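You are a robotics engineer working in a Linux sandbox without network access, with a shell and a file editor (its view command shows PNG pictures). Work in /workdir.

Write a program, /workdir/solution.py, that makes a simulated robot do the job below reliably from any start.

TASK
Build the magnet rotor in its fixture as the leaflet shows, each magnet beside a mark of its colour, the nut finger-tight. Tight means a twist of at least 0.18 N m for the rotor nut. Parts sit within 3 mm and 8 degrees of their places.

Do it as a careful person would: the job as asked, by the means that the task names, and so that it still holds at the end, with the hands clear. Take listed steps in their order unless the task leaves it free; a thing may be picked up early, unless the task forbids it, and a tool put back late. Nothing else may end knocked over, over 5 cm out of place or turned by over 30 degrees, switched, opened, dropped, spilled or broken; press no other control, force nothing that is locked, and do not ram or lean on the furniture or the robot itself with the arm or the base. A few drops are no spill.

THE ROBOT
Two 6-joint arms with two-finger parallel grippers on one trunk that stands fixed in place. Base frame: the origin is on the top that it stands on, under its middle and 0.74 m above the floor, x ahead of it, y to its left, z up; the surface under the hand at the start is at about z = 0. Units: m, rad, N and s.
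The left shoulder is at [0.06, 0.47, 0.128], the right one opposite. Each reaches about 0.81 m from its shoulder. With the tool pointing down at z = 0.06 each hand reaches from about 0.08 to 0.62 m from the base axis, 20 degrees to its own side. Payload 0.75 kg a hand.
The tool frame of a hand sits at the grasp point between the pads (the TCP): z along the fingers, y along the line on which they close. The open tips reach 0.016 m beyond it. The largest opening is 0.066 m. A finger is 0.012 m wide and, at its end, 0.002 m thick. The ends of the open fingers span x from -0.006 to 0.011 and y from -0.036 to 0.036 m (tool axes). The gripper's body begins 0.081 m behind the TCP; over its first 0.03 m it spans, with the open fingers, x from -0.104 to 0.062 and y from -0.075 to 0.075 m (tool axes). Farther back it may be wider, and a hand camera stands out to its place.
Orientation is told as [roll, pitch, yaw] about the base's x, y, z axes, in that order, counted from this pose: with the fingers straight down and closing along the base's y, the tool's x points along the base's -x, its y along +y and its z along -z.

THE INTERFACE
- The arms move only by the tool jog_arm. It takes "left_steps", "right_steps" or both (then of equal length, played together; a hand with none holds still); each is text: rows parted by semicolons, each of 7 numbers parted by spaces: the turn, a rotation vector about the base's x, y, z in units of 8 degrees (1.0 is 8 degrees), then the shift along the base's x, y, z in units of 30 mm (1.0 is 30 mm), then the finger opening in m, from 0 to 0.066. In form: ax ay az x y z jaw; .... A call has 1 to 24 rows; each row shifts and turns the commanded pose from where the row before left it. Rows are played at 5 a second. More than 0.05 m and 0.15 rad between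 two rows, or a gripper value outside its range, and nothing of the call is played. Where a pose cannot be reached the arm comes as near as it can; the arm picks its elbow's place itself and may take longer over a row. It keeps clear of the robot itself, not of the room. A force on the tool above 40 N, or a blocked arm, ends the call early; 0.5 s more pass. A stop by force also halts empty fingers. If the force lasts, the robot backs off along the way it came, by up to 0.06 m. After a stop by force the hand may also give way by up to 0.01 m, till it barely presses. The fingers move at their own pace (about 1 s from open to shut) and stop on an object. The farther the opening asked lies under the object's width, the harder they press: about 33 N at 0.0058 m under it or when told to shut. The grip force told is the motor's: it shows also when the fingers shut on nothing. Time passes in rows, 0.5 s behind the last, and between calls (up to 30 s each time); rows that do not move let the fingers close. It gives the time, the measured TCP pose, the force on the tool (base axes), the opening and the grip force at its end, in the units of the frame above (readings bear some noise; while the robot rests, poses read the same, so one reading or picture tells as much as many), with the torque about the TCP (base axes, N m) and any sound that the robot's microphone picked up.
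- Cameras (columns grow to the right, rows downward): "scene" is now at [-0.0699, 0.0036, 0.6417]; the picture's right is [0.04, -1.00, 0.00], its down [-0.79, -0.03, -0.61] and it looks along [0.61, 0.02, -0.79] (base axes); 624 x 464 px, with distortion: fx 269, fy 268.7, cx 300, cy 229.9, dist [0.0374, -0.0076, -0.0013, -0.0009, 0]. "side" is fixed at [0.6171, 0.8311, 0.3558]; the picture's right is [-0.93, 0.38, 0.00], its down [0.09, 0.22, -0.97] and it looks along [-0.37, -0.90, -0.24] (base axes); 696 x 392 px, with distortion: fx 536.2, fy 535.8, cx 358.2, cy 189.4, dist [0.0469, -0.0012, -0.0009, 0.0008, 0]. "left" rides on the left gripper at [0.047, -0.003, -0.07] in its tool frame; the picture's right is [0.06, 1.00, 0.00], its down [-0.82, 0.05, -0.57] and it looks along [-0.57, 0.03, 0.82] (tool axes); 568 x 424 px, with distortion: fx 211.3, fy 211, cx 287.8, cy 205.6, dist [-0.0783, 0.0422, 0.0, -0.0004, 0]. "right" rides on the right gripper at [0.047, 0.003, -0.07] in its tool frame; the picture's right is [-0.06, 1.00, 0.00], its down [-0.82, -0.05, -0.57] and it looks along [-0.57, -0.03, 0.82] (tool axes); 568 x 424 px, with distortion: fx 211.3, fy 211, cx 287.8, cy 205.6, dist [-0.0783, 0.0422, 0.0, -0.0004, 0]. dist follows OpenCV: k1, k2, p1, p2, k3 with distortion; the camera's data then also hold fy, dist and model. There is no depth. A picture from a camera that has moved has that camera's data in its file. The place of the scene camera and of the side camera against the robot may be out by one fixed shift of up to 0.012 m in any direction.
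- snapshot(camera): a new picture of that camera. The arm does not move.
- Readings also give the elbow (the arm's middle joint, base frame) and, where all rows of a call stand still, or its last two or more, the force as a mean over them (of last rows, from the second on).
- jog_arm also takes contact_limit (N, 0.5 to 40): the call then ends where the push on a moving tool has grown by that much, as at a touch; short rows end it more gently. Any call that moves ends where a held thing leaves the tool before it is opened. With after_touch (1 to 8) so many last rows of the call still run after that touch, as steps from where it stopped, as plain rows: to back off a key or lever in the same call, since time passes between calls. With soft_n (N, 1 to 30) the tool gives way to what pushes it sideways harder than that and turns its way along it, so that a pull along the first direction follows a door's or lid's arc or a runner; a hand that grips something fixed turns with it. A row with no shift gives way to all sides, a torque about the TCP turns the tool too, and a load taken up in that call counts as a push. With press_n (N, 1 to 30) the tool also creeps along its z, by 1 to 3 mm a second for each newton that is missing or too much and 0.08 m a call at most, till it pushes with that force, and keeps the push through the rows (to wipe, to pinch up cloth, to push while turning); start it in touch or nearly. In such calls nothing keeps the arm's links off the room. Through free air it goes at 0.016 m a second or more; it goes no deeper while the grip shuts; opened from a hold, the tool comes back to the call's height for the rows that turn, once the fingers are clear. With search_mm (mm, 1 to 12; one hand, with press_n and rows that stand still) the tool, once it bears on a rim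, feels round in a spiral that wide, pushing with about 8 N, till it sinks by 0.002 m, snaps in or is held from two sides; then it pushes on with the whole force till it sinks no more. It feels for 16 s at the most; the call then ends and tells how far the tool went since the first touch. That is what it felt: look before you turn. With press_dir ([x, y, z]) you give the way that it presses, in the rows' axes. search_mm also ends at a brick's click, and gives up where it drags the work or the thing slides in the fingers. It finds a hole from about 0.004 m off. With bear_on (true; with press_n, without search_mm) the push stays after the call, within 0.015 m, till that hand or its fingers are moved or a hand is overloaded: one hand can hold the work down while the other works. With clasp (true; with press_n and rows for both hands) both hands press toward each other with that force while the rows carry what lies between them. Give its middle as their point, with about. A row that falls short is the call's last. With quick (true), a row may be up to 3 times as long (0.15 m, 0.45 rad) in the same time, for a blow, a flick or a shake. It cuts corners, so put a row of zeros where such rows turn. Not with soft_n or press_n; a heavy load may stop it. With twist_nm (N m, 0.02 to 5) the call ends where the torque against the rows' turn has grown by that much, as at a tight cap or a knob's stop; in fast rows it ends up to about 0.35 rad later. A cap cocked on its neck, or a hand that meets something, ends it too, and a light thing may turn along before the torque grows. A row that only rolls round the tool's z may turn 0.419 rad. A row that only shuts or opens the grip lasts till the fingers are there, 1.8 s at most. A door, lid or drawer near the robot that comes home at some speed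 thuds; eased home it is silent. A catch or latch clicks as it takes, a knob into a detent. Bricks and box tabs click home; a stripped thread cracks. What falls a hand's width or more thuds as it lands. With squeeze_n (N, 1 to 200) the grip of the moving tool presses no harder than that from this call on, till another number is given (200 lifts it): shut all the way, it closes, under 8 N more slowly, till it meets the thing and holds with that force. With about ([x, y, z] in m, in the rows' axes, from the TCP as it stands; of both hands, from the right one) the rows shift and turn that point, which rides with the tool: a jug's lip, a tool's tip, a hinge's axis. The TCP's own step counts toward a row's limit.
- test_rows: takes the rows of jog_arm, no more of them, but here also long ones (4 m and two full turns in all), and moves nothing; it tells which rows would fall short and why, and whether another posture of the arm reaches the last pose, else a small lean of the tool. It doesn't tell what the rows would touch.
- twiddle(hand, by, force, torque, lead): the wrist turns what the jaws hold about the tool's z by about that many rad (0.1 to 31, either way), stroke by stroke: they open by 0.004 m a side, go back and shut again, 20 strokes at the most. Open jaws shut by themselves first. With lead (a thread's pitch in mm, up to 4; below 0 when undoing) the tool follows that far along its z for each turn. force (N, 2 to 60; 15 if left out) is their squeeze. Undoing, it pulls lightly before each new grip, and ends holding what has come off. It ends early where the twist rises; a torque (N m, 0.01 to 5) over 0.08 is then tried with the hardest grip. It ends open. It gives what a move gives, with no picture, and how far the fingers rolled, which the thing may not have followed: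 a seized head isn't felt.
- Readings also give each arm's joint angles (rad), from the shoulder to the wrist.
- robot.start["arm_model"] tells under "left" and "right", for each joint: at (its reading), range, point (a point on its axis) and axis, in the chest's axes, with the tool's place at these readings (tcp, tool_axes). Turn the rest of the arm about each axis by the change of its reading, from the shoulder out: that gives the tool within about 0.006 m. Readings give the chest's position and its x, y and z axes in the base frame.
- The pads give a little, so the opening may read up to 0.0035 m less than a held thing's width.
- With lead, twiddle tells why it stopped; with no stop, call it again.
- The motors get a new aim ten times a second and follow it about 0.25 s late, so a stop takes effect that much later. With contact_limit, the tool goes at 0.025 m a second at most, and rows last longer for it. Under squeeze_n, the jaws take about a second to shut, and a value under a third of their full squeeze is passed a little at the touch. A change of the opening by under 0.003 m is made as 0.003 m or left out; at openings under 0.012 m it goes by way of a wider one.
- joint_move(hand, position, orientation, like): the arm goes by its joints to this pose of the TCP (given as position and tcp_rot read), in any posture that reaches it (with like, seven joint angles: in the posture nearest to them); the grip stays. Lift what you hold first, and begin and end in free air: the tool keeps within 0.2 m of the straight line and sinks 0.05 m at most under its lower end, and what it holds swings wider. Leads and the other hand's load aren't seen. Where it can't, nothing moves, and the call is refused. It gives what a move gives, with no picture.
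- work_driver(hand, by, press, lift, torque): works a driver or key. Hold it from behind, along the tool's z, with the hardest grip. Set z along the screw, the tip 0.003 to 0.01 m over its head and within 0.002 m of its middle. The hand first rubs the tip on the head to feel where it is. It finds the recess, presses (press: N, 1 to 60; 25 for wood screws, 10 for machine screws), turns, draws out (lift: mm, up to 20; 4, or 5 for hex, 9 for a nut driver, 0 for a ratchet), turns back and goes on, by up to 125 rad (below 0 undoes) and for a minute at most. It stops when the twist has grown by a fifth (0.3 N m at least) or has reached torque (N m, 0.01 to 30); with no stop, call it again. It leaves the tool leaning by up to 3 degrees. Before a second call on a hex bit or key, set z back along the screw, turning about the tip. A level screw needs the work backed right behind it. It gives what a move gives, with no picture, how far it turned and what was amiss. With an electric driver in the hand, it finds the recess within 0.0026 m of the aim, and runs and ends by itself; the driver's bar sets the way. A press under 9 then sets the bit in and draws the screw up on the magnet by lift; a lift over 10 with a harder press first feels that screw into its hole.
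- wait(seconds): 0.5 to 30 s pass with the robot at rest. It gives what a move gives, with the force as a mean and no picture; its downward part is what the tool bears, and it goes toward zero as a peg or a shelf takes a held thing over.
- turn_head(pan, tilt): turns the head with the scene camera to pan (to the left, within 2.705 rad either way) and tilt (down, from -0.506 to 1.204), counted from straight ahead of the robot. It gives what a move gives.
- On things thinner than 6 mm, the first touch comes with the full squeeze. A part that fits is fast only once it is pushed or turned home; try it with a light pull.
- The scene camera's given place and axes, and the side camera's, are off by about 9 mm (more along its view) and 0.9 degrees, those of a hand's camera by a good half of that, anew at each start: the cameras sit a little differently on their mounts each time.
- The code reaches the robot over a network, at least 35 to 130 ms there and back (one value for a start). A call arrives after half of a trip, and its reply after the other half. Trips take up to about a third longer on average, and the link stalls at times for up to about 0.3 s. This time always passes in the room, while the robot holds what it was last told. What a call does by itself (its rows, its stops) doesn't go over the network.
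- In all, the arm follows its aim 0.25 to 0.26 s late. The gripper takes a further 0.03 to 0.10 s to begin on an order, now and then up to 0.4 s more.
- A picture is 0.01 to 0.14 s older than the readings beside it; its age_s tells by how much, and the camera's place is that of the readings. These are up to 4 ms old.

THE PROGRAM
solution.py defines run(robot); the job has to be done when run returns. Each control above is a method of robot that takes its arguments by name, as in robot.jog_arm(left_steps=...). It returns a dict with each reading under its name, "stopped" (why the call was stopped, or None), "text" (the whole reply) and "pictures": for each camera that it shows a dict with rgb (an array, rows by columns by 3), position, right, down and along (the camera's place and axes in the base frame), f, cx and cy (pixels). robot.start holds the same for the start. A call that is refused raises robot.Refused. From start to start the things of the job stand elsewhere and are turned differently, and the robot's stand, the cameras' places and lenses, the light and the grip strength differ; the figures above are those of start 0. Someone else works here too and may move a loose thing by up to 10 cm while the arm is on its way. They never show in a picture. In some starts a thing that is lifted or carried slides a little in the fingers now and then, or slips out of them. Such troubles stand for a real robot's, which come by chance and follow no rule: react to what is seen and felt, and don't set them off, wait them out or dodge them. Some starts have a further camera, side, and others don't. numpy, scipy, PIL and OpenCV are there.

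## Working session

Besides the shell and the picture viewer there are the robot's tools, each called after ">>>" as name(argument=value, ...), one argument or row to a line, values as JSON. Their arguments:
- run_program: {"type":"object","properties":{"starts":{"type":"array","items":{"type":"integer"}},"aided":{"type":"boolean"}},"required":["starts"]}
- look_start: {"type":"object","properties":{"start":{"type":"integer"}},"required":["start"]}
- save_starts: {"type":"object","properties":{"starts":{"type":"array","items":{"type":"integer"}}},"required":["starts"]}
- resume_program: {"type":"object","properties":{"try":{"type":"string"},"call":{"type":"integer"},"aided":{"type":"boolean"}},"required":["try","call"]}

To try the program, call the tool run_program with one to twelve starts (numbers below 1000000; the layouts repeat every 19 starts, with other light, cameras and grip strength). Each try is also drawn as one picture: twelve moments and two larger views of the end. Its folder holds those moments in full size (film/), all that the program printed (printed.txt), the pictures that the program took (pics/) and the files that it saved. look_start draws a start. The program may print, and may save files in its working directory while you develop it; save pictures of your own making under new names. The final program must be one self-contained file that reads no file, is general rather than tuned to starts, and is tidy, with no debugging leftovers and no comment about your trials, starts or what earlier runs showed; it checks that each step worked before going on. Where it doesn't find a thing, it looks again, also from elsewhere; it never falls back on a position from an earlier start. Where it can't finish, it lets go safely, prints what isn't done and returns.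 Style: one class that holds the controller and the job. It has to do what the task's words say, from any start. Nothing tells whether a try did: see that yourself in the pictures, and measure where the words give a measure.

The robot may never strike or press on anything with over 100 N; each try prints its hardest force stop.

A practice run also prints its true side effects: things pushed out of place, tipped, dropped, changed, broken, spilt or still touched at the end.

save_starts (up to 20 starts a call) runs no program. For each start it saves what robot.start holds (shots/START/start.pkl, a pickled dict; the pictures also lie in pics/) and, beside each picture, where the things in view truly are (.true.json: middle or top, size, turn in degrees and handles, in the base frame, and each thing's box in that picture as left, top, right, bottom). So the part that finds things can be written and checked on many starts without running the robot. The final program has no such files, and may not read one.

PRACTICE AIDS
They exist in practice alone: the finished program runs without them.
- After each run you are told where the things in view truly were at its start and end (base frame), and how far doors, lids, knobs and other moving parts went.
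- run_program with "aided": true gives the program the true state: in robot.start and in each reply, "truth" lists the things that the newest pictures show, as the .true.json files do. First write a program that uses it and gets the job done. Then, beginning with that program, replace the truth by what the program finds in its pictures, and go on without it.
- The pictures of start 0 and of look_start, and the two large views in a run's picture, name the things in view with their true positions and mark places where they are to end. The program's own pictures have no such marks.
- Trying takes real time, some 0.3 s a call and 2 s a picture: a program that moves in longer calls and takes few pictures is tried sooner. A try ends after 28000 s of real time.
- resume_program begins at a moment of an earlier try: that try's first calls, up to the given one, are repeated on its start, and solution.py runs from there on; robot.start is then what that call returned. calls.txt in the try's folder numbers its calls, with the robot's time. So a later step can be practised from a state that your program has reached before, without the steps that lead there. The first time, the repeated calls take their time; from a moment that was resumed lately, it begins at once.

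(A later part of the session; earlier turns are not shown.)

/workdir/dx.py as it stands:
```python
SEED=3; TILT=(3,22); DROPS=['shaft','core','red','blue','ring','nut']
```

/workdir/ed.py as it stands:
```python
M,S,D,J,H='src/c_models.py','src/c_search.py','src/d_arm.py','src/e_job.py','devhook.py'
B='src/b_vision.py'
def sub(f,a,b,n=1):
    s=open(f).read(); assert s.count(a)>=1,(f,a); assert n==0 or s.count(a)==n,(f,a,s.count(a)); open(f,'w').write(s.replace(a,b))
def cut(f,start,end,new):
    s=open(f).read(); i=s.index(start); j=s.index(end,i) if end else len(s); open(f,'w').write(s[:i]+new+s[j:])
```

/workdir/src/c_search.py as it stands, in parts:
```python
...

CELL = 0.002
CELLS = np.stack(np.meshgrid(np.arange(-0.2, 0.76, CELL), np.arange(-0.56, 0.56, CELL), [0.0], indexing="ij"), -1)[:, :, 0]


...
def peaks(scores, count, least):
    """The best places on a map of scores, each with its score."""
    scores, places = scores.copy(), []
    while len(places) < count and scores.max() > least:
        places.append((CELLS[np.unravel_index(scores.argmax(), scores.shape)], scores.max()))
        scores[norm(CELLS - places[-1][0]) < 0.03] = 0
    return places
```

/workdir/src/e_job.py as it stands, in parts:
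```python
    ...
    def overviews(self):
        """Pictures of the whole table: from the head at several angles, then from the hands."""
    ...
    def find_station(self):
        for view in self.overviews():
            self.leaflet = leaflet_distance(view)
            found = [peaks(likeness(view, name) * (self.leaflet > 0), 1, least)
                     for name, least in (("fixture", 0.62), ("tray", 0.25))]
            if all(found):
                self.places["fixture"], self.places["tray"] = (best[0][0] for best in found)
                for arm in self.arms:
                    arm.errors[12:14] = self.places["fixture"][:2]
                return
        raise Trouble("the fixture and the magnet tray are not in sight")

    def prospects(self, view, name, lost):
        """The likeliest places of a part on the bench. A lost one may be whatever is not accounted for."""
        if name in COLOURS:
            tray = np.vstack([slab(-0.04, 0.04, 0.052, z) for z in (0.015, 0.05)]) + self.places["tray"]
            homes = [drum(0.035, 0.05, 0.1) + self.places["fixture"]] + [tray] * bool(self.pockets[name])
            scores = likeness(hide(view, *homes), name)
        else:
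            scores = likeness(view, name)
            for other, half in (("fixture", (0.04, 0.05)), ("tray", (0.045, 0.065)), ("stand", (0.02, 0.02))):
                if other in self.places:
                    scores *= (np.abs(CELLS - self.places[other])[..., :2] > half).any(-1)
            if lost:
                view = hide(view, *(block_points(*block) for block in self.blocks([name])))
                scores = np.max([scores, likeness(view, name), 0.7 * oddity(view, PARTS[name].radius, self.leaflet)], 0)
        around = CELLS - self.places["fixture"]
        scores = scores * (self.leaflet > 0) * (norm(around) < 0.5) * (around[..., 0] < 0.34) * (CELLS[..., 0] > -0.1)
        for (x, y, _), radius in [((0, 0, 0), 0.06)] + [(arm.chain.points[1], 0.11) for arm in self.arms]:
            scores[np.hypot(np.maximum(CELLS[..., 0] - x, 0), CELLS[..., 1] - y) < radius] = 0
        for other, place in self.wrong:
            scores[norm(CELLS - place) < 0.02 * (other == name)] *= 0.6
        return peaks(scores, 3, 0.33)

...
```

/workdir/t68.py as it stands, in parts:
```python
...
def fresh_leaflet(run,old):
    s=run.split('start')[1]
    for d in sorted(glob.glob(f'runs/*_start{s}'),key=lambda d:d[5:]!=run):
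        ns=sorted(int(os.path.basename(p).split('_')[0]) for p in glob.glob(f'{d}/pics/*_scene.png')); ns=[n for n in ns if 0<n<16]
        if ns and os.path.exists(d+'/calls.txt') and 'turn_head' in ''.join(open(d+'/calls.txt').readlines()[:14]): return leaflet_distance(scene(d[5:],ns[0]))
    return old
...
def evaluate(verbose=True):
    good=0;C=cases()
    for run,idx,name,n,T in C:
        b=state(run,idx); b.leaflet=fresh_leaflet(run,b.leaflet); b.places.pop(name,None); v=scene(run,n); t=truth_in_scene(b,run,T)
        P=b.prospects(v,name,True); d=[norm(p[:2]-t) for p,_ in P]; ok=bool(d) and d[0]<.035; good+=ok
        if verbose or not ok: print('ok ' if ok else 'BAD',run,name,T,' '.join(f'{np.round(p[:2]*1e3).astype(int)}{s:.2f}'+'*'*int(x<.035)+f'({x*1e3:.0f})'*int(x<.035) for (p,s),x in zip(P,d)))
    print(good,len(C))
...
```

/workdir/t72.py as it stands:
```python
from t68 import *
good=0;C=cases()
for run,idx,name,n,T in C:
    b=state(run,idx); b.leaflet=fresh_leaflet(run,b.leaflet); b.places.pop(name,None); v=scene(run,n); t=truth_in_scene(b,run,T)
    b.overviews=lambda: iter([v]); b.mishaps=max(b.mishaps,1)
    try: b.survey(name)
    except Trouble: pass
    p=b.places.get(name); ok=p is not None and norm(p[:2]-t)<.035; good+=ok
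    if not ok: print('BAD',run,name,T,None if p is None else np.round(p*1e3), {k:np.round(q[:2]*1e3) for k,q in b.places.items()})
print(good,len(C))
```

```bash
cd /workdir && python - <<'E'
from ed import *
sub(J,"def prospects(self, view, name, lost):","def prospects(self, view, name, lost, least):")
sub(J,"return peaks(scores, 3, 0.33)","return peaks(scores, 3, least if lost else PLAIN_SIGHT)")
sub(J,"""        for view in self.overviews():
            sought = names + ["stand"] * ("stand" not in self.places)
            options = [self.prospects(view, name, name == wanted and self.mishaps) + [(None, 0.0)] for name in sought]
""","""        for least, view in ((least, view) for least in (PLAIN_SIGHT, GLIMPSE) for view in self.overviews()):
            sought = names + ["stand"] * ("stand" not in self.places)
            options = [self.prospects(view, name, name == wanted and self.mishaps, least) + [(None, 0.0)] for name in sought]
""")
sub(S,"CELL = 0.002\n","CELL = 0.002\nPLAIN_SIGHT, GLIMPSE = 0.33, 0.2  # scores of likeness\n")
E
sed -i 's/P=b.prospects(v,name,True)/P=b.prospects(v,name,True,.2)/' t68.py; python t72.py; python t68.py 1 | grep -E "054_start121|nut|054_start122 blue"; cat d15.py d16.py d6.py; cat devhook.py | head -80
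```

```text
BAD 049_start82 shaft ([420, 318, 23], -117.0, 107) [336. 380.   0.] {'fixture': array([318.,  -6.]), 'tray': array([ 282., -220.]), 'stand': array([308., 174.]), 'shaft': array([336., 380.]), 'core': array([430., -36.]), 'ring': array([364., 404.]), 'nut': array([ 494., -242.])}
BAD 054_start120 shaft ([490, 40, 23], 154.0, 107) [344. 382.   0.] {'fixture': array([324.,   0.]), 'tray': array([ 288., -220.]), 'stand': array([316., 178.]), 'shaft': array([344., 382.]), 'core': array([436., -34.]), 'ring': array([372., 408.]), 'nut': array([ 500., -244.])}
BAD 054_start121 shaft ([456, 283, 23], -13.0, 107) [300. -52.   0.] {'fixture': array([198.,  60.]), 'tray': array([ 168., -156.]), 'stand': array([178., 232.]), 'shaft': array([300., -52.]), 'core': array([342., 198.]), 'ring': array([198., 244.]), 'nut': array([ 260., -218.])}
BAD 054_start122 blue ([346, -59, 9], -87.0, 90) None {'fixture': array([368.,  48.]), 'tray': array([ 335., -166.]), 'stand': array([358., 220.]), 'ring': array([144., 148.]), 'nut': array([ 420., -178.])}
58 62
ok  049_start78 nut ([165, -162, 6], -179.0, 180) [ 164 -172]1.05*(4) [58 48]0.36 [ 60 120]0.36
ok  049_start81 nut ([276, -103, 6], 129.0, 180) [ 266 -104]0.67*(7) [154  76]0.36 [ 114 -190]0.35
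BAD 054_start121 shaft ([456, 283, 23], -13.0, 107) [300 -52]0.70 [336 196]0.36 [424 292]0.30*(20)
BAD 054_start122 blue ([346, -59, 9], -87.0, 90) 
ok  054_start122 nut ([347, -26, 12], -40.0, 90) [356 -20]0.52*(8) [422 -14]0.32 [482  36]0.31
ok  054_start125 nut ([388, -246, 6], 126.0, 0) [ 408 -250]0.85*(4) [220  10]0.38 [ 330 -114]0.34
ok  060_start126 nut ([407, 19, 6], 61.0, 180) [404  22]1.08*(1) [252 186]0.36 [248  -8]0.35
ok  060_start130 nut ([247, -213, 12], -10.0, 90) [ 252 -208]0.41*(7) [ 178 -234]0.35 [212 -40]0.35
def truth(b,tag,name):
    T=b.robot.snapshot(camera='scene')['truth']; T=T['things'] if isinstance(T,dict) else T
    P('   TRUTH',tag,[(np.round(np.array(t['centre'])*1e3).astype(int).tolist(),t['yaw'],t['tilt']) for t in T if name in t['name'] and (t['centre'][2]<.07)])
def inject(b):
    lg=b.let_go
    def lg2(arm):
        name=arm.load; odd=name and arm.held[2,2]>-.8
        if odd: truth(b,'held; believed z '+str(np.round((b.tool(arm)@arm.held)[:3,2],3)),name)
        lg(arm)
        if odd: truth(b,'released',name)
    b.let_go=lg2
    adv=b.advance
    def adv2(name,slot):
        if len(b.mounted)>=globals().get('UPTO',99): return True
        return adv(name,slot)
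    b.advance=adv2
inject0=inject
def inject(b):
    inject0(b)
    rng=np.random.default_rng(int(abs(b.arms[0].read[0,3])*1e5)+SEED); todo=list(DROPS); tr=b.travel
    def tr2(arm,goal,*a):
        if arm.load in todo and arm.held[2,2]<-.8:
            name=arm.load; todo.remove(name); t=b.tool(arm)
            b.rise(arm,t[2,3]+max(goal[2,3]-t[2,3],0)*rng.uniform(.4,1)); t=b.tool(arm); f=rng.uniform(0,.5)*(t[2,3]>goal[2,3]-.03)
            v=rng.normal(size=3)*[1,1,0]; v*=rng.uniform(*TILT)*DEG/norm(v)
            try: b.glide(arm,pose(t[:3,3]+f*(goal-t)[:3,3]*[1,1,0])@turn(v)@pose(axes=t[:3,:3]))
            except Trouble: pass
            P('   DROP',name,np.round((b.tool(arm)@arm.held)[:3,3]*1e3)); b.grip(arm,OPEN); arm.load=None; b.robot.wait(seconds=1.5); b.park(arm); truth(b,'dropped',name)
            raise Trouble('test drop')
        return tr(arm,goal,*a)
    b.travel=tr2
def run(robot):
    b=start_dev(robot)
    if 'inject' in globals(): inject(b)
    if 'STATE' in globals():
        global STEPS
        n=len(b.mounted); full=STEPS; b.get_ready=lambda:True; adv=b.advance
        b.advance=lambda name,slot: True if full.index((name,slot))<n else adv(name,slot)
    try: b.build()
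    except Exception: P(traceback.format_exc()[-900:]); print('FAILED',traceback.format_exc()[-200:])
    finally: dump()
import pickle,time
np.set_printoptions(suppress=True,linewidth=200)
def fmt(M): v=gap(np.eye(4),M); return f'{np.round(v[:3]*1e3,1)} {np.round(v[3:]/DEG,1)}'
LOG=open('log.txt','w')
def P(*a): print(*a,file=LOG,flush=True)
VIEWS=[]
def keep(tag,view,*frames):
    VIEWS.append(tag)
    with open('views.pk2','ab') as f: pickle.dump((tag,{k:(np.round(v).astype(np.uint8) if k=='image' else v) for k,v in vars(view).items() if k!='light'},frames),f)
def dump(): pass
import traceback,zlib,base64
STATES=[]
def instrument(b):
    T0=time.time(); depth=[0]
    def wrap_(name,after):
        f=getattr(b,name)
        def g(*a,**k):
            r=f(*a,**k); t=after(r,*a,**k)
            if t: P(f'{b.last.get("time_s",0):.0f} {name} {t}')
            return r
        setattr(b,name,g)
    note=b.note; b.last={}; b.calls=0
    def n2(r):
        b.last=r; odd=[l for l in r.get('text','').split('\n') if l and not l.startswith(('time_s','left_','right_','chest','head')) and 'joints allow' not in l]
        if odd: P('   TEXT',r.get('time_s'),' | '.join(odd)[:400])
        return note(r)
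    b.note=n2
    global fit,locate
    fit0=fit; loc0=locate
    def fit2(view,model,*a,**k):
        r=fit0(view,model,*a,**k); b.q=r[1]; b.fitted=(view,r[0]); return r
    def loc2(view,model,*a,**k):
        r=loc0(view,model,*a,**k); b.q=r[1]; b.fitted=(view,r[0]); return r
    fit=fit2; locate=loc2
    nm=lambda m: m.__name__ if hasattr(m,'__name__') else m.func.__name__+''.join(str(len(v) if isinstance(v,list) else v) for v in m.keywords.values())
    def s_after(r,arm,model,guess,*a,**k):
        keep(nm(model),b.view,b.fitted[1] if r is None else r,arm.joints.copy(),b.tool(arm)); return f'#{len(VIEWS)-1} {arm.side[0]} {nm(model)} q{b.q:.2f} '+('NONE '+fmt(b.fitted[1]) if r is None else fmt(inverse(guess)@r))
    wrap_('sight',s_after)
    cl=b.check_load
    def cl2(arm,*a):
        h=arm.held; name=arm.load
        try: cl(arm,*a)
        finally: keep('held '+name,b.fitted[0],b.tool(arm)@arm.held,b.tool(arm)); P(f'{b.last["time_s"]:.0f} held #{len(VIEWS)-1} {name} q{fit0(b.fitted[0],PARTS[name].edges,b.tool(arm)@arm.held,[1e-4]*3+[1e-3]*3,(1.5,))[1]:.2f} w{arm.width*1e3:.1f}',fmt(inverse(h)@arm.held))
    b.check_load=cl2
    global find_fallen
    ff0=find_fallen
    def ff2(view,name,place):
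        r=ff0(view,name,place); keep('fallen '+name,view,pose(place) if r is None else r,None,None); P(f'{b.last["time_s"]:.0f} find_fallen #{len(VIEWS)-1}',name,None if r is None else f'{np.round(r[:3,3]*1e3)} z{np.round(r[:3,2],2)} y{np.round(r[:3,1],2)}'); return r
    find_fallen=ff2
    rs=b.rescue
    def rs2(arm,name,where,slot):
        global refind_fallen
        l1=refind_fallen
        def l2(view,name,guess):
            r=l1(view,name,guess); keep('fallen '+name,view,r[0],arm.joints.copy(),b.tool(arm)); P(f'{b.last["time_s"]:.0f} near #{len(VIEWS)-1} q{r[1]:.2f} {np.round(gap(guess,r[0])[:3]*1e3,1)} {np.round(gap(guess,r[0])[3:]/DEG,1)} z{np.round(r[0][:3,2],2)} floor {apply(r[0],np.vstack(PARTS[name].solids))[:,2].min()*1e3:.1f} lean {np.degrees(np.arccos(-b.tool(arm)[2,2])):.0f} j{np.round(arm.joints,2)}'); return r
        refind_fallen=l2
        try: return rs(arm,name,where,slot)
        finally: refind_fallen=l1
    b.rescue=rs2
    wrap_('grasp',lambda r,arm,name,*a:f'w{arm.width*1e3:.1f}' if arm.held[2,2]>-.8 else None)
    wrap_('calibrate_camera',lambda r,arm:f'{r} {fmt(arm.mount)}')
    wrap_('survey',lambda r,*a:' '.join(f'{k}{np.round(v[:2]*1e3).astype(int)}' for k,v in b.places.items()))
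    wrap_('plan_pick',lambda r,name,*a,**k:f'{name} {r[0].side} direct={r[2]} lean {np.degrees(np.arccos(-r[1][2,2])):.0f}')
    wrap_('find_key',lambda r,*a:f'{np.degrees(heading(r[0][:3,0]))-90:.0f} {r[1]}')
    wrap_('travel',lambda r,arm,goal,*a,**k:(lambda m:f'miss {np.round(m*1e3,1)}' if norm(m)>.005 else None)(gap(goal,b.tool(arm))[:3]))
    lo=b.sink; gl=b.nudge
    def lo2(arm,seat,held,*a,**k):
        def at(): m=gap(seat,b.tool(arm)@held); return f'({m[0]*1e3:.1f},{m[1]*1e3:.1f},{m[2]*1e3:.1f}|{arm.force[2]:.0f})'
        L=[at()]
        def gl2(arm,held,*mv):
            gl(arm,held,*mv); L.append('~'*(len(mv)>1)+at())
        b.nudge=gl2
        try: return lo(arm,seat,held,*a,**k)
        finally: b.nudge=gl; P(f'{b.last["time_s"]:.0f} sink {arm.load}',' '.join(L),f'F{norm(arm.force):.0f} e{arm.joints[2]:.2f}')
    b.sink=lo2
    le=b.learn_errors
    def le2(arm,*a,**k):
        e=arm.errors.copy(); r=le(arm,*a,**k)
        if np.abs(arm.errors-e)[:6].max()>.8*DEG: P('   jump',np.round((arm.errors-e)[:6]/DEG,1),'now',np.round(arm.errors[:6]/DEG,1),np.round(arm.errors[12:14]*1e3))
        return r
```

```bash
cd /workdir && sed -n 80,200p devhook.py; cat build.py; cat sr.sh sm.sh
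```

```text
        return r
    b.learn_errors=le2
    wrap_('sight_fitted',lambda r,arm,name,slot:f'{name} h '+('NONE' if r[0] is None else f'{r[1]*1e3:.1f}'))
    wrap_('put_down',lambda r,arm,slot:str({k:np.round(v[:2]*1e3) for k,v in b.places.items() if k not in('fixture','tray','stand')}))
    wrap_('roll',lambda r,arm,angle,**k:f'{angle/DEG:.0f} {r} j{arm.joints[5]:.2f} w{arm.width*1e3:.1f} M{arm.twist} F{arm.force}' if angle>-.1 else None)
    fp=b.advance
    class Proxy:
        def __init__(s,r): s.r=r
        def __getattr__(s,k):
            f=getattr(s.r,k)
            if not callable(f) or k=='Refused': return f
            def g(*a,**kw): b.calls+=1; return f(*a,**kw)
            return g
    b.robot=Proxy(b.robot)
    def fp2(*a):
        st={k:v for k,v in vars(b).items() if not callable(v) and k not in('robot','view','fitted','last','leaflet')}
        STATES.append((b.calls,a,zlib.compress(pickle.dumps((st,b.leaflet.astype(np.float16)))))); pickle.dump(STATES,open('states.pkl','wb'))
        P('=====' if not b.post or b.mishaps else '-----',*a,f'[{len(STATES)-1}]')
        try: return fp(*a)
        except Trouble as t: P('!!!!!',t,[f'{f.name}' for f in traceback.extract_tb(t.__traceback__)]); raise
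    b.advance=fp2
def start_dev(robot):
    if 'STATE' in globals():
        b=RotorBuilder.__new__(RotorBuilder); b.robot=robot; st,leaf=pickle.loads(zlib.decompress(base64.b64decode(STATE)))
        st.setdefault('mishaps',int(st.get('mishap',0))); st.setdefault('raisings',0); vars(b).update(st); b.leaflet=leaf.astype(np.float32); [vars(a).setdefault('barred',[]) for a in b.arms]; n=b.calls; instrument(b); b.calls=n; b.last={'time_s':0}
        return b
    b=RotorBuilder(robot); instrument(b); return b
import glob,sys,pickle,base64
# usage: build.py [devfile[,devfile2] [rundir stateindex]]  -> solution.py
s=''.join(open(f).read() for f in sorted(glob.glob('/workdir/src/[a-z]_*.py')))
if len(sys.argv)>1: s+='\n\n'+open('/workdir/devhook.py').read()+'\n'+'\n'.join(open(f).read() for f in sys.argv[1].split(','))
if len(sys.argv)>2:
    call,step,blob=pickle.load(open(f'/workdir/runs/{sys.argv[2]}/states.pkl','rb'))[int(sys.argv[3])]
    s+=f'\nSTATE={base64.b64encode(blob).decode()!r}\n'; print('call',call,step)
open('/workdir/solution.py','w').write(s.rstrip()+'\n')
for d in runs/$1_*$2; do echo "## $d"; grep -E 'DROP|TRUTH|!!!!!|find_fallen.*z|Error|grasp|near #' $d/log.txt | grep -v "test drop" | sed 's/'"'"'fp2'"'"', //; s/'"'"'adv2'"'"', //; s/'"'"'advance'"'"', //; s/, '"'"'g'"'"'//g; s/; the commanded pose is now the measured one//; s/ (the readings are from after the stop)//; s/, .glide., .play.//; s/ was stopped: stopped in//; s/ ([a-z]* hand)//; s/ j\[.*//; s/(\[[0-9, -]*, 26\], -90.0, 0),* *//g; s/near \(#[0-9]* q[0-9.]*\).*floor/\1 floor/; s/   TRUTH //; s/^[0-9]* //' | tr -d "'" | tr -s ' ' | tr '\n' ';' | sed 's/; DROP/\n DROP/g' | cut -c1-${3:-900}; echo; tail -1 $d/printed.txt; done
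for d in runs/$1_*; do echo "## $d $(grep -c . $d/calls.txt) calls"; grep -E '^=====|^!!!!!|^[0-9]+ put_down|Error|^[0-9]+ sight_fitted' $d/log.txt | sed 's/===== //; s/ None//; s/^[0-9]* sight_fitted [a-z]* //; s/^[0-9]* put_down.*/put_down/; s/'"'"'fp2'"'"', '"'"'advance'"'"', //; s/, '"'"'g'"'"'//g; s/; the commanded pose is now the measured one//; s/ (the readings are from after the stop)//; s/, .glide., .play.//; s/ was stopped: stopped in//; s/ ([a-z]* hand)//' | tr -d "'" | tr '\n' ';' | sed 's/;h / h/g' | cut -c1-1500; echo; done
```

```bash
cd /workdir && python - <<'E'
s=open('build.py').read()
s=s.replace("    s+=f'\\nSTATE=","""    import zlib,t68,numpy as np
    st,leaf=pickle.loads(zlib.decompress(blob)); blob=zlib.compress(pickle.dumps((st,t68.fresh_leaflet(sys.argv[2],leaf).astype(np.float16))))
    s+=f'\\nSTATE=""")
open('build.py','w').write(s)
E
grep -nE '^=====|^-----|DROP|TRUTH d|!!!!!' runs/060_start129/log.txt | tail -22 | cut -c1-170
echo "SEED=1; TILT=(3,22); DROPS=[]; UPTO=10" > dx.py; python build.py d6.py,d15.py,d16.py,dx.py 060_start129 35
```

```text
1663:===== nut None [40]
1675:!!!!! the nut is not where it seemed to be ['fp2', 'advance', 'fetch', 'pick_loose']
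1676:===== nut None [41]
1689:!!!!! the nut is not where it seemed to be ['fp2', 'advance', 'fetch', 'pick_loose']
1690:===== nut None [42]
1706:!!!!! the nut is no longer where it was ['fp2', 'advance', 'fetch', 'pick_loose']
1707:===== nut None [43]
1719:!!!!! the nut is not where it seemed to be ['fp2', 'advance', 'fetch', 'pick_loose']
1720:===== nut None [44]
1733:!!!!! the nut is not where it seemed to be ['fp2', 'advance', 'fetch', 'pick_loose']
1734:===== nut None [45]
1748:!!!!! the nut is not where it seemed to be ['fp2', 'advance', 'fetch', 'pick_loose']
1749:===== nut None [46]
1761:!!!!! the nut is not where it seemed to be ['fp2', 'advance', 'fetch', 'pick_loose']
1762:===== nut None [47]
1774:!!!!! the nut is not where it seemed to be ['fp2', 'advance', 'fetch', 'pick_loose']
1775:===== nut None [48]
1789:!!!!! the nut is not where it seemed to be ['fp2', 'advance', 'fetch', 'pick_loose']
1790:===== nut None [49]
1803:!!!!! the nut is not where it seemed to be ['fp2', 'advance', 'fetch', 'pick_loose']
1804:===== nut None [50]
1816:!!!!! the nut is not where it seemed to be ['fp2', 'advance', 'fetch', 'pick_loose']
call 1423 ('nut', None)
```

>>> resume_program(
  try="060_start129",
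  call=1423,
  aided=true,
)

```text
start 129: the program ran to its end; ended at 2715 s after 242 calls; force stops 2, the hardest at 48 N; side effects: none; picture: runs/061_start129/film.png
truly, at the start (base frame, m): collared shaft middle [0.155, 0.312, 0.06], turned -47.0 degrees; rotor core middle [0.241, 0.138, 0.02], turned -38.0 degrees; red magnet middle [0.049, -0.116, 0.026], turned -90.0 degrees; blue magnet middle [0.101, -0.116, 0.026], turned -90.0 degrees; red magnet middle [0.049, -0.16, 0.026], turned -90.0 degrees; blue magnet middle [0.101, -0.16, 0.026], turned -90.0 degrees; red magnet middle [0.049, -0.204, 0.026], turned -90.0 degrees; blue magnet middle [0.101, -0.204, 0.026], turned -90.0 degrees; balance ring middle [0.263, 0.343, 0.005], turned -169.0 degrees; rotor nut middle [0.175, 0.032, 0.006], turned -121.0 degrees; leaflet middle [0.439, 0.072, 0.133], turned -99.0 degrees
truly, at the end (base frame, m): collared shaft middle [0.11, 0.05, 0.07], turned -90.0 degrees; rotor core middle [0.11, 0.05, 0.078], turned -91.0 degrees; red magnet middle [0.121, 0.068, 0.078], turned 59.0 degrees; blue magnet middle [0.131, 0.049, 0.078], turned -1.0 degrees; red magnet middle [0.089, 0.05, 0.078], turned 179.0 degrees; blue magnet middle [0.1, 0.068, 0.078], turned -61.0 degrees; red magnet middle [0.12, 0.031, 0.078], turned 119.0 degrees; blue magnet middle [0.099, 0.032, 0.078], turned 60.0 degrees; balance ring middle [0.11, 0.05, 0.103], turned 173.0 degrees; rotor nut middle [0.11, 0.05, 0.113], turned -162.0 degrees; leaflet middle [0.439, 0.072, 0.133], turned -99.0 degrees
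The rotor is built and its nut is tight.
```

```bash
cd /workdir && cut -c1-200 runs/061_start129/log.txt | grep -v "roll " | head -70; echo; grep -nE '^=====|^-----|DROP|TRUTH d|!!!!!' runs/060_start128/log.txt | sed -n '22,60p' | cut -c1-200
```

```text
===== nut None [0]
   TEXT 2323.9 stops so far: 2, the hardest at 48 N
   TEXT 2327.2 stops so far: 2, the hardest at 48 N
   TEXT 2328.9 stops so far: 2, the hardest at 48 N
   TEXT 2330.5 stops so far: 2, the hardest at 48 N
   TEXT 2331.6 stops so far: 2, the hardest at 48 N
2332 survey fixture[112  44] tray[  77 -163] stand[100 212] nut[178  26]
2332 plan_pick nut left direct=False lean 32
   TEXT 2338.8 stops so far: 2, the hardest at 48 N
   TEXT 2342.5 stops so far: 2, the hardest at 48 N
   TEXT 2344.5 stops so far: 2, the hardest at 48 N
   TEXT 2346.3 stops so far: 2, the hardest at 48 N
2346 sight #0 l nut_edges q0.81 [3.4 5.2 0.2] [ 0.5 -0.6 -0. ]
2346 plan_pick nut left direct=False lean 32
   TEXT 2352.6 stops so far: 2, the hardest at 48 N
   TEXT 2353.7 stops so far: 2, the hardest at 48 N
   TEXT 2356.1 stops so far: 2, the hardest at 48 N
2356 sight #1 l nut_edges q0.70 [-3.7 -3.2 -0.5] [-0.2  0.8 -0. ]
   TEXT 2358.1 stops so far: 2, the hardest at 48 N
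2358 sight #2 l nut_edges q0.82 [ 0.2 -0.8 -0.3] [ 0.3  1.2 -0. ]
   TEXT 2359.2 stops so far: 2, the hardest at 48 N
   TEXT 2360.2 stops so far: 2, the hardest at 48 N
2360 sink None (2.3,1.2,14.6|1) (0.1,0.4,10.3|1) (0.7,-0.3,7.6|1) F13 e1.37
   TEXT 2361.2 stops so far: 2, the hardest at 48 N
   TEXT 2362.1 stops so far: 2, the hardest at 48 N
   TEXT 2363.1 stops so far: 2, the hardest at 48 N
   TEXT 2364.1 stops so far: 2, the hardest at 48 N
   TEXT 2365.0 stops so far: 2, the hardest at 48 N
   TEXT 2366.0 stops so far: 2, the hardest at 48 N
2366 sink None (0.7,-0.3,7.6|1) (0.4,-0.1,6.3|1) (0.6,-0.3,4.2|1) (-0.1,-0.3,3.6|2) (0.0,-1.1,2.4|3) (0.0,-1.7,1.3|4) (0.4,-1.3,0.2|4) F5 e1.37
   TEXT 2367.6 stops so far: 2, the hardest at 48 N
   TEXT 2369.5 stops so far: 2, the hardest at 48 N
2370 held #3 nut q0.90 w22.9 [-1.2  0.  -0.7] [-0.3  0.  -0. ]
   TEXT 2371.9 stops so far: 2, the hardest at 48 N
   TEXT 2374.9 stops so far: 2, the hardest at 48 N
2375 held #4 nut q0.96 w22.9 [-0.  0. -0.] [-0.   0.2  0. ]
   TEXT 2376.9 stops so far: 2, the hardest at 48 N
2377 held #5 nut q0.97 w22.9 [-0. -0.  0.] [0.  0.1 0. ]
   TEXT 2378.6 stops so far: 2, the hardest at 48 N
   TEXT 2379.6 stops so far: 2, the hardest at 48 N
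   TEXT 2380.5 stops so far: 2, the hardest at 48 N
   TEXT 2381.5 stops so far: 2, the hardest at 48 N
   TEXT 2382.5 stops so far: 2, the hardest at 48 N
   TEXT 2383.4 stops so far: 2, the hardest at 48 N
   TEXT 2384.4 stops so far: 2, the hardest at 48 N
   TEXT 2385.3 stops so far: 2, the hardest at 48 N
   TEXT 2386.3 stops so far: 2, the hardest at 48 N
2386 sink nut (-0.2,-0.7,10.3|4) (-0.4,-0.6,7.9|4) (-0.3,-0.6,6.2|4) (-0.5,-0.2,4.5|4) (-0.6,-0.4,1.9|4) (-0.5,-0.1,-0.1|3) (-0.4,-0.5,-0.2|5) (-0.2,-1.2,-0.3|9) (0.0,-1.7,-0.3|9) F9 e1.84
   TEXT 2387.3 stops so far: 2, the hardest at 48 N
   TEXT 2388.8 stops so far: 2, the hardest at 48 N
   TEXT 2390.4 stops so far: 2, the hardest at 48 N
   TEXT 2393.4 stops so far: 2, the hardest at 48 N
2393 put_down {'nut': array([240.,  38.])}
   TEXT 2394.7 stops so far: 2, the hardest at 48 N
   TEXT 2397.8 stops so far: 2, the hardest at 48 N
   TEXT 2399.6 stops so far: 2, the hardest at 48 N
   TEXT 2400.9 stops so far: 2, the hardest at 48 N
   TEXT 2402.0 stops so far: 2, the hardest at 48 N
2402 survey fixture[112  44] tray[  77 -163] stand[100 212] nut[240  36]
2402 plan_pick nut left direct=True lean 0
   TEXT 2405.7 stops so far: 2, the hardest at 48 N
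   TEXT 2407.5 stops so far: 2, the hardest at 48 N
   TEXT 2409.4 stops so far: 2, the hardest at 48 N
2409 sight #6 l nut_edges q0.65 [6.  2.8 0.7] [ 0.1  2.2 -0.1]
2409 plan_pick nut left direct=True lean 0
   TEXT 2411.3 stops so far: 2, the hardest at 48 N
   TEXT 2413.7 stops so far: 2, the hardest at 48 N
2414 sight #7 l nut_edges q0.76 [-2.7  1.2 -1.2] [ 0.2  0.1 -0. ]
   TEXT 2415.7 stops so far: 2, the hardest at 48 N
2416 sight #8 l nut_edges q0.74 [-0.2 -0.4 -1. ] [-0.1 -0.2  0. ]

272:----- red 5 [12]
276:===== blue 0 [13]
285:   DROP blue [201. -35.  81.]
287:   TRUTH dropped [([137, 2, 3], 68.0, 90), ([251, -110, 26], -90.0, 0), ([251, -154, 26], -90.0, 0)]
288:!!!!! test drop ['fp2', 'advance', 'fetch', 'g', 'put_down', 'tr2']
289:===== blue 0 [14]
331:===== blue 0 [15]
334:===== blue 2 [16]
363:----- blue 2 [17]
366:===== blue 4 [18]
394:----- blue 4 [19]
397:===== ring None [20]
407:   DROP ring [320. 117.  66.]
408:   TRUTH dropped [([341, 117, 5], -150.0, 0)]
409:!!!!! test drop ['fp2', 'advance', 'fetch', 'g', 'put_down', 'tr2']
410:===== ring None [21]
414:!!!!! the ring is not where it seemed to be ['fp2', 'advance', 'fetch', 'pick_loose']
415:===== ring None [22]
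420:!!!!! the ring is not where it seemed to be ['fp2', 'advance', 'fetch', 'pick_loose']
421:===== ring None [23]
425:!!!!! the ring is not where it seemed to be ['fp2', 'advance', 'fetch', 'pick_loose']
426:===== ring None [24]
431:!!!!! the ring is not where it seemed to be ['fp2', 'advance', 'fetch', 'pick_loose']
432:===== ring None [25]
437:!!!!! the ring is not where it seemed to be ['fp2', 'advance', 'fetch', 'pick_loose']
438:===== ring None [26]
443:!!!!! the ring is not where it seemed to be ['fp2', 'advance', 'fetch', 'pick_loose']
444:===== ring None [27]
449:!!!!! the ring is not where it seemed to be ['fp2', 'advance', 'fetch', 'pick_loose']
450:===== ring None [28]
455:!!!!! the left arm was stopped: it came too near the robot's body ['fp2', 'advance', 'fetch', 'pick_loose', 'tr2', 'g', 'travel', 'glide', 'play']
456:===== ring None [29]
458:!!!!! the left arm was stopped: it came too near the robot's body ['fp2', 'advance', 'fetch', 'g', 'survey', 'overviews', 'park', 'tr2', 'g', 'travel', 'glide', 'play']
459:===== ring None [30]
461:!!!!! the left arm was stopped: it came too near the robot's body ['fp2', 'advance', 'fetch', 'g', 'survey', 'overviews', 'park', 'tr2', 'g', 'travel', 'glide', 'play']
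462:===== ring None [31]
464:!!!!! the left arm was stopped: it came too near the robot's body ['fp2', 'advance', 'fetch', 'g', 'survey', 'overviews', 'park', 'tr2', 'g', 'travel', 'glide', 'play']
465:===== ring None [32]
467:!!!!! the left arm was stopped: it came too near the robot's body ['fp2', 'advance', 'fetch', 'g', 'survey', 'overviews', 'park', 'tr2', 'g', 'travel', 'glide', 'play']
```

```bash
cd /workdir && sed -i "s/l.startswith(('time_s','left_','right_','chest','head'))/l.startswith(('time_s','left_','right_','chest','head','stops so'))/" devhook.py && echo "SEED=1; TILT=(3,22); DROPS=[]; UPTO=9" > dx.py; python build.py d6.py,d15.py,d16.py,dx.py 060_start128 30
```

```text
call 1176 ('ring', None)
```

>>> resume_program(
  try="060_start128",
  call=1176,
  aided=true,
)

```text
start 128: the program ran to its end; ended at 1950 s after 107 calls; force stops 0; side effects: none; picture: runs/062_start128/film.png
truly, at the start (base frame, m): collared shaft middle [0.344, 0.337, 0.06], turned 136.0 degrees; rotor core middle [0.177, 0.276, 0.02], turned 164.0 degrees; red magnet middle [0.199, -0.066, 0.026], turned -90.0 degrees; blue magnet middle [0.251, -0.066, 0.026], turned -90.0 degrees; red magnet middle [0.199, -0.11, 0.026], turned -90.0 degrees; blue magnet middle [0.251, -0.11, 0.026], turned -90.0 degrees; red magnet middle [0.199, -0.154, 0.026], turned -90.0 degrees; blue magnet middle [0.251, -0.154, 0.026], turned -90.0 degrees; balance ring middle [0.348, 0.12, 0.005], turned -126.0 degrees; rotor nut middle [0.348, 0.0, 0.006], turned 177.0 degrees; leaflet middle [0.6, 0.104, 0.133], turned -85.0 degrees
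truly, at the end (base frame, m): collared shaft middle [0.26, 0.1, 0.07], turned -90.0 degrees; rotor core middle [0.26, 0.1, 0.078], turned -90.0 degrees; red magnet middle [0.271, 0.118, 0.078], turned 60.0 degrees; blue magnet middle [0.281, 0.099, 0.078], turned -180.0 degrees; red magnet middle [0.239, 0.099, 0.078], turned -180.0 degrees; blue magnet middle [0.249, 0.118, 0.078], turned 120.0 degrees; red magnet middle [0.271, 0.082, 0.078], turned 120.0 degrees; blue magnet middle [0.25, 0.082, 0.078], turned -120.0 degrees; balance ring middle [0.26, 0.1, 0.103], turned 172.0 degrees; rotor nut middle [0.348, 0.0, 0.006], turned 177.0 degrees
Trouble: the left arm was stopped: it came too near the robot's body
Not done: fitting the nut.
```

```bash
cd /workdir && cut -c1-220 runs/062_start128/log.txt | head -30; head -12 runs/062_start128/calls.txt | cut -c1-200;  grep -n joint_move runs/062_start128/calls.txt | cut -c1-200; sed -n 1,273p src/d_arm.py
```

```text
===== ring None [0]
   TEXT 1804.8 left hand out of reach, approached as far as the arm can: row 1 (row 1: the arm would meet the robot's body; short by 0.011 m and 0.052 rad)
!!!!! the left arm was stopped: it came too near the robot's body ['fp2', 'advance', 'fetch', 'g', 'survey', '<genexpr>', 'overviews', 'park', 'tr2', 'g', 'travel', 'glide', 'play']
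===== ring None [1]
1810 survey fixture[258 112] tray[ 227 -110] stand[250 282] ring[334 130] nut[340  16]
1810 plan_pick ring left direct=False lean 32
1818 sight #0 l ring_edges q1.00 [-1.7  4.3  0.9] [ 1.5 -0.1 -0. ]
1818 plan_pick ring left direct=False lean 32
1825 sight #1 l ring_edges q0.71 [ 0.9 -2.3 -0.1] [-0.2  0.5 -0. ]
1827 sight #2 l ring_edges q0.71 [-0.  -0.   0.1] [-0.3  0.8 -0. ]
1829 sink None (0.2,-1.1,12.0|2) (1.4,-2.1,9.8|3) (1.4,-1.9,7.1|3) F6 e1.18
1834 sink None (1.4,-1.9,7.1|3) (0.0,-0.5,3.3|4) (-0.2,0.4,1.8|4) (0.3,-0.1,1.3|2) (0.7,-0.2,0.1|4) F4 e1.20
1837 held #3 ring q0.75 w55.5 [ 0.   0.1 -0.4] [-0.2  8.2 -0. ]
1851 held #4 ring q0.82 w55.5 [ 0.2 -0.1 -0.1] [ 0.  -0.7  0. ]
1853 held #5 ring q0.80 w55.5 [-0.   0.  -0.1] [ 0.  -1.2  0. ]
1864 sink ring (-0.3,-0.1,9.4|-1) (-0.7,0.2,7.7|-0) (-0.5,-0.1,6.4|1) (-0.5,-0.4,5.0|1) (-0.3,-1.4,4.2|5) (-0.2,-1.8,3.7|4) (0.1,-2.2,2.6|5) (0.2,-2.5,1.1|6) (0.2,-2.7,0.5|11) F13 e1.60
1871 put_down {'nut': array([340.,  16.]), 'ring': array([120., 117.])}
1880 survey fixture[258 112] tray[ 227 -110] stand[250 282] ring[122 118] nut[340  16]
1880 plan_pick ring left direct=True lean 0
1890 sight #6 l ring_edges q0.93 [-4.3  0.8 -0.1] [-0.1 -0.  -0.1]
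1890 plan_pick ring left direct=True lean 0
1894 sight #7 l ring_edges q0.88 [-0.7  0.4  0.2] [-0.3 -0.9 -0. ]
1896 sight #8 l ring_edges q0.84 [ 0.3 -0.5  0.4] [-0.1 -0.  -0. ]
1898 sink None (1.1,0.6,13.3|5) (0.7,0.4,9.4|3) (0.8,-0.0,7.0|3) F3 e1.97
1902 sink None (0.8,-0.0,7.0|3) (0.9,-0.7,4.5|4) (0.7,-0.4,2.9|4) (0.6,-0.2,1.1|4) (0.4,0.5,-0.2|8) F8 e1.98
1906 held #9 ring q0.76 w55.0 [ 0.9 -0.3  0.5] [-0.2 -0.2  0. ]
1913 held #10 ring q0.72 w55.0 [0. 0. 0.] [ 0.  0. -0.]
   jump [-0.1  0.2  0.  -0.1 -1.8 -2.2] now [-0.6  0.5 -0.5  1.8  1.3 -0.8] [259.  95.]
1913 sight #11 l rotor_edges8() q0.97 [-0.3 -0.1  0.2] [0.1 0.  0.2]
1915 held #12 ring q0.81 w55.0 [ 0.1 -0.  -0.2] [-0.1 -0.4  0. ]
1 3.7 s jog_arm
2 3.8 s snapshot
3 7.9 s jog_arm
4 8.0 s snapshot
5 10.6 s turn_head
6 10.7 s snapshot
7 12.1 s turn_head
8 12.2 s snapshot
9 16.1 s jog_arm
10 18.2 s jog_arm
11 20.2 s jog_arm
12 20.3 s snapshot
1175:1175 1800.8 s joint_move
1178:1178 1803.9 s joint_move
1180:1180 1808.3 s joint_move
# ---------------------------------------------------------------- arm kinematics

REAL_JOINTS = [0, 1, 3, 4, 5, 6]
LAST_JOINT = np.eye(6)[5]
LEAST_ELBOW, LEAST_AIM = 0.52, 0.42  # the arm is straight at an elbow angle of 0.19
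FRICTION = np.array([0.002, 0.012, 0.006, 0.003, 0.004, 0.002])
PLAY = np.array([0.2, 0.3, 0.3, 1.5, 1.5, 1.0]) * DEG
OPEN, HOVER, CARRY = 0.066, 0.165, 0.08
LEANS = (0.0, 0.3, -0.3, 0.55, -0.55)
LEVEL, ON_AXIS, IN_PLACE = [2, 3, 4], [0, 1, 2, 3, 4], [0, 1, 2, 3, 4, 5]  # which of x, y, z and the turns are known


def to_chain(model, chest):
    """An arm's joints. The arms are mirror images: sense times the last joint's angle grows clockwise from above."""
    axes = np.array(model["axis"])[REAL_JOINTS]
    return SimpleNamespace(axes=axes / norm(axes)[:, None], sense=np.sign(axes[0, 2]),
                           points=np.array(model["point"])[REAL_JOINTS] + chest,
                           zero=np.array(model["at"])[REAL_JOINTS], limits=np.array(model["range"])[REAL_JOINTS],
                           tool=pose(np.add(model["tcp"], chest),
                                     Rotation.from_matrix(np.transpose(model["tool_axes"])).as_matrix()))


def forward(chain, joints):
    """The tool's pose, and how it shifts and turns with each joint."""
    frame, axes, points = np.eye(4), [], []
    for axis, point, angle in zip(chain.axes, chain.points, joints - chain.zero):
        axes.append(frame[:3, :3] @ axis)
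        points.append(apply(frame, point))
        frame = frame @ pose(point) @ turn(angle * axis) @ pose(-point)
    frame = frame @ chain.tool
    return frame, np.c_[np.cross(axes, frame[:3, 3] - points), axes].T


def solve(chain, goal, seed=None):
    """Joint angles for a pose of the tool, or None where there are none."""
    if seed is None:
        waist = heading(goal[:3, 3] - chain.points[1])
        seed = [chain.sense * waist, 0.4, 1.3, 0.0, 1.2, chain.sense * wrap(waist - heading(goal[:3, 1]) + np.pi / 2)]
    joints = np.array(seed, float)
    for _ in range(30):
        frame, slopes = forward(chain, joints)
        miss = gap(frame, goal)
        if np.abs(miss).max() < 2e-6:
            return joints
        step = np.linalg.solve(slopes.T @ slopes + 1e-7 * np.eye(6), slopes.T @ miss)
        joints += step * min(1.0, 0.4 / np.abs(step).max())
    return None


def within_reach(chain, joints):
    return (joints is not None and joints[2] > LEAST_ELBOW
            and (joints > chain.limits[:, 0] + 0.1).all() and (joints < chain.limits[:, 1] - 0.1).all())


def parking(chain):
    return tool_pose([0.24, 0.9 * chain.points[1, 1], 0.25], 0.0)


class Trouble(Exception):
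    """A step did not work out."""


# ---------------------------------------------------------------- controller and job

class RotorBuilder:
    """Drives the two arms by sight and builds the rotor with them."""

    def __init__(self, robot):
        self.robot = robot
        self.arms = [self.new_arm(side) for side in ("right", "left")]
        self.note(robot.start)
        for arm in self.arms:
            arm.aim = arm.joints.copy()
            arm.lens = inverse(arm.read) @ to_view(robot.start["pictures"][arm.side]).pose
        self.places, self.yaws, self.wrong, self.leaflet, self.view = {}, {}, [], None, None
        self.pockets = {colour: tray_pockets(colour) for colour in COLOURS}
        self.mounted, self.slots, self.post = [], [], None
        self.mishaps, self.raisings, self.misled, self.tight = 0, 0, False, False

    def new_arm(self, side):
        """A joint rests where its aim, less its sag and the lead that friction takes up, puts it.

        errors: offsets of the six joints, the camera's mounting error, and the fixture's x, y and yaw."""
        start = self.robot.start
        doubt = np.r_[np.array([1, 1.5, 1.5, 2, 2, 2]) * DEG, [0.0004] * 3, [0.5 * DEG] * 3, 0.02, 0.02, 2 * DEG]
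        return SimpleNamespace(side=side, chain=to_chain(start["arm_model"][side], start["chest position"]),
                               jaw=OPEN, load=None, knows_fixture=False, adrift=False, barred=[], sag=np.zeros(6),
                               lead=np.zeros(6), mount=np.eye(4), errors=np.zeros(15), doubt=np.diag(doubt ** 2))

    # ------------------------------------------------------------ moving

    def note(self, reply):
        for arm in self.arms:
            axes = Rotation.from_euler("xyz", reply[arm.side + "_tcp_rot"]).as_matrix() @ DOWN
            arm.joints = np.array(reply[arm.side + "_joint angles"])[REAL_JOINTS]
            arm.width, arm.force = reply[arm.side + "_width"], np.array(reply[arm.side + "_wrist_force"])
            arm.twist = reply[arm.side + "_moment"][2]
            self.note_pose(arm, pose(reply[arm.side + "_position"], axes))
        return reply

    def note_pose(self, arm, read):
        joints = solve(arm.chain, read, arm.joints)
        arm.read, arm.joints = read, arm.joints if joints is None else joints

    def tool(self, arm):
        """Where the tool truly is, as far as its camera has shown."""
        return forward(arm.chain, arm.joints + arm.errors[:6])[0]

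    def play(self, arm, aims, **options):
        """Takes the commanded pose through a list of joint aims."""
        rows, last = [], forward(arm.chain, arm.aim)[0]
        aims = np.array(aims)
        aims[:, 2] = np.maximum(aims[:, 2], LEAST_AIM)
        for aim in aims:
            following = forward(arm.chain, aim)[0]
            step, last = gap(last, following), following
            count = int(max(norm(step[:3]) / 0.046, norm(step[3:]) / 0.145)) + 1
            units = np.r_[step[3:] / (8 * DEG), step[:3] / 0.03] / count
            rows += [" ".join(f"{value:.4f}" for value in (*units, arm.jaw))] * count
        arm.aim = aims[-1]
        for first in range(0, len(rows), 24):
            reply = self.note(self.robot.jog_arm(**{arm.side + "_steps": ";".join(rows[first:first + 24])}, **options))
            why = reply["stopped"]
            if not why and "out of reach" in reply["text"]:
                why = "it came too near the robot's body"
                arm.barred.append(self.tool(arm))
            if why:
                arm.aim, arm.sag, arm.lead, arm.adrift = arm.joints.copy(), np.zeros(6), np.zeros(6), True
                if "left the tool" in why:
                    arm.load = None
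                raise Trouble(f"the {arm.side} arm was stopped: {why}")

    def renew_aim(self, arm):
        """A stop shifts the commanded pose by an unknown amount. This sets it to the aim again."""
        aim, arm.adrift = forward(arm.chain, arm.aim)[0], False
        angles = Rotation.from_matrix(aim[:3, :3] @ DOWN).as_euler("xyz")
        self.note(self.robot.joint_move(hand=arm.side, position=aim[:3, 3].tolist(), orientation=angles.tolist(),
                                        like=np.insert(arm.aim, 2, 0.0).tolist()))

    def track(self, arm, joints, goal, pace):
        """True joint angles along a straight line to a goal."""
        last, origin, track = solve(arm.chain, goal), forward(arm.chain, joints)[0][:3, 3], [joints]
        if last is None:
            raise Trouble(f"the {arm.side} arm cannot reach {np.round(goal[:3, 3], 3)}")
        count = int(max(norm(goal[:3, 3] - origin) / pace, np.abs(last - joints).max() / 0.13)) + 1
        for share in np.arange(1, count + 1) / count:
            seed = joints + share * (last - joints)
            frame = pose(origin + share * (goal[:3, 3] - origin), forward(arm.chain, seed)[0][:3, :3])
            solved = solve(arm.chain, frame, seed)
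            track.append(seed if solved is None else solved)
        return np.array(track)

    def glide(self, arm, goal, pace=0.03, free=True):
        """Moves along a straight line, leading each joint by its friction. Free moves teach the sag.

        A stretched arm with a load bends slowly, since its friction then reads as a hard push."""
        track, aims = self.track(arm, arm.joints + arm.errors[:6], goal, pace) - arm.errors[:6], []
        for step, joints in zip(np.diff(track, axis=0), track[1:]):
            arm.lead = arm.lead + (np.sign(step) * FRICTION - arm.lead) * np.minimum(np.abs(step) / 0.003, 1)
            count = 1 + int(bool(arm.load) * (step[1] < 0) * max(step[2], 0) / max(0.015, 0.15 * (joints[2] - 0.7)))
            aims += [joints - step * rest / count + arm.sag + arm.lead for rest in reversed(range(count))]
        self.play(arm, aims + aims[-1:] * (1 + (pace > 0.01)))
        travel = norm((track[-1] - track[0])[:3])
        arm.doubt[:6, :6] += np.eye(6) * (0.006 * norm(track[-1] - track[0])) ** 2
        if free:
            arm.sag = np.clip(arm.sag + (0.9 if travel > 0.1 else 0.6) * (track[-1] - arm.joints), -0.1, 0.1)

    def settle(self, arm, goal, held, within=0.002, pace=0.01):
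        """Brings a thing at some pose in the hand to rest near a goal."""
        for _ in range(4):
            miss = gap(self.tool(arm) @ held, goal)
            if norm(miss[:3] * [1, 1, 0.6]) < within and norm(miss[3:]) < 8 * within:
                return
            self.glide(arm, goal @ inverse(held), pace)

    def nudge(self, arm, held, *moves):
        """Takes the aim through small shifts and turns of a thing at some pose in the hand."""
        aim = forward(arm.chain, arm.aim)[0]
        pivot = pose((aim @ held)[:3, 3])
        aims = [solve(arm.chain, pivot @ twist(move) @ inverse(pivot) @ aim, arm.aim) for move in moves]
        if any(joints is None for joints in aims):
            raise Trouble(f"the {arm.side} arm is at the end of its reach")
        self.play(arm, aims + aims[-1:])

    def sink(self, arm, seat, held, end=0.0, step=0.0018, gain=0.5, force=5.0, rolls=()):
        """Comes down over a seat in short steps, correcting the way after each, to the height end or until
        it presses with some force. There it tries rolls to and fro. Returns how far the thing is from the seat."""
        miss, owed, rolls = gap(self.tool(arm) @ held, seat), 0.0, list(rolls)
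        free = max(arm.force[2], 2.0)
        while -miss[2] > end + 0.0005:
            down = min(step if owed < step else 0.0018, 0.0008 - miss[2] - end)
            if owed < 0.002 or (owed < 0.014 and arm.force[2] < free + force):
                self.nudge(arm, held, np.r_[gain * miss[:2], -down, 0, 0, gain * miss[5] * (abs(miss[5]) > 0.008)])
            elif rolls and -miss[2] > end + 0.0045:
                down, roll = 0.0, rolls.pop(0)
                self.nudge(arm, held, *([0, 0, 0, 0, 0, roll * np.sin(phase)] for phase in np.arange(1, 17) * np.pi / 8))
            else:
                break
            before, miss = miss, gap(self.tool(arm) @ held, seat)
            sunk = miss[2] - before[2]
            owed = max(owed + down - sunk, 0.0) * (0.6 if sunk > 0.0008 else 1.0)
        return -miss[:3]

    def ease(self, arm):
        """Takes the downward push off, so that the hand stays where it is when the fingers open."""
        self.nudge(arm, np.eye(4), [0, 0, np.clip((arm.force[2] - 1) / 1100, 0.002, 0.014), 0, 0, 0])

    def roll(self, arm, angle, **options):
        """Turns the hand clockwise by its last joint alone. Returns whether it got there without a stop."""
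        shares = np.linspace(0, 1, int(abs(angle) / 0.14) + 2)[1:]
        try:
            self.play(arm, [arm.aim + share * angle * arm.chain.sense * LAST_JOINT for share in (*shares, 1.0)], **options)
        except Trouble:
            return False
        return True

    def grip(self, arm, opening, **options):
        arm.jaw = opening
        self.play(arm, [arm.aim] * 3, **options)

    # ------------------------------------------------------------ seeing

    def snap(self, arm):
        view = to_view(self.robot.snapshot(camera=arm.side)["pictures"][arm.side])
        self.note_pose(arm, view.pose @ inverse(arm.lens))
        return view

    def calibrate_camera(self, arm):
        """Finds how the hand's camera sits on its mount from where the open fingers show."""
        def model(eye):
            return finger_edges(arm.width)

        for least in (0.9, 0.87, 0.8, 0.65):
            view = self.snap(arm)
            sight = arm.read[:3, 3] - view.pose[:3, 3]
            guesses = [slide(view, model, pose(share * sight) @ arm.read, 50) for share in np.linspace(-0.3, 0.3, 11)]
            seen, quality = max((fit(view, model, guess, [0.01] * 3 + [0.008] * 3, (5, 3, 2, 1.5)) for guess in guesses),
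                                key=lambda result: result[1])
            if quality > least:
                arm.mount = inverse(seen) @ arm.read
                return
            self.roll(arm, -0.6 * arm.chain.sense * np.sign(arm.joints[5]))
        raise Trouble(f"the {arm.side} camera does not show the fingers clearly")

    def camera_pose(self, arm):
        return self.tool(arm) @ twist(arm.errors[6:12]) @ arm.mount @ arm.lens

    def look(self, arm):
        """A picture from the hand, with the camera's true place and the fingers marked as covering."""
        view = self.snap(arm)
        view.pose = self.camera_pose(arm)
        return hide(view, *(apply(self.tool(arm), finger) for finger in finger_solids(arm.width)))

    def learn_errors(self, arm, view, seen, level=0.0, doubts=(0.0005, 0.2 * DEG), known=LEVEL):
        """Corrects the arm's errors by a thing that stands upright at a given level, or is even a landmark.

        A great surprise is put down to play in the joints. Returns the thing's pose after the correction."""
        tool, slopes = forward(arm.chain, arm.joints + arm.errors[:6])
        slopes = np.c_[slopes, np.kron(np.eye(2), tool[:3, :3]), -np.eye(6)[:, [0, 1, 5]]]
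        slopes[:3, :12] += np.cross(slopes[3:, :12].T, seen[:3, 3] - tool[:3, 3]).T
        expected = upright(pose(seen[:3, 3] * [1, 1, 0], seen[:3, :3])) if known == LEVEL else self.fixture_pose(arm)
        miss, slopes = gap(seen, pose(level * Z) @ expected)[known], slopes[known]
        noise = np.diag(np.repeat(doubts, 3)[known] ** 2)
        if miss @ np.linalg.solve(slopes @ arm.doubt @ slopes.T + noise, miss) > 4 * len(known):
            arm.doubt += np.diag(np.r_[PLAY, np.zeros(6), [0.003 * (known != LEVEL)] * 2, 0.0] ** 2)
        gain = arm.doubt @ slopes.T @ np.linalg.inv(slopes @ arm.doubt @ slopes.T + noise)
        arm.errors += gain @ miss
        arm.doubt -= gain @ slopes @ arm.doubt
        before, view.pose = view.pose, self.camera_pose(arm)
        return view.pose @ inverse(before) @ seen

    def fixture_pose(self, arm):
        return pose([*arm.errors[12:14], 0.0]) @ turn(arm.errors[14] * Z)
```

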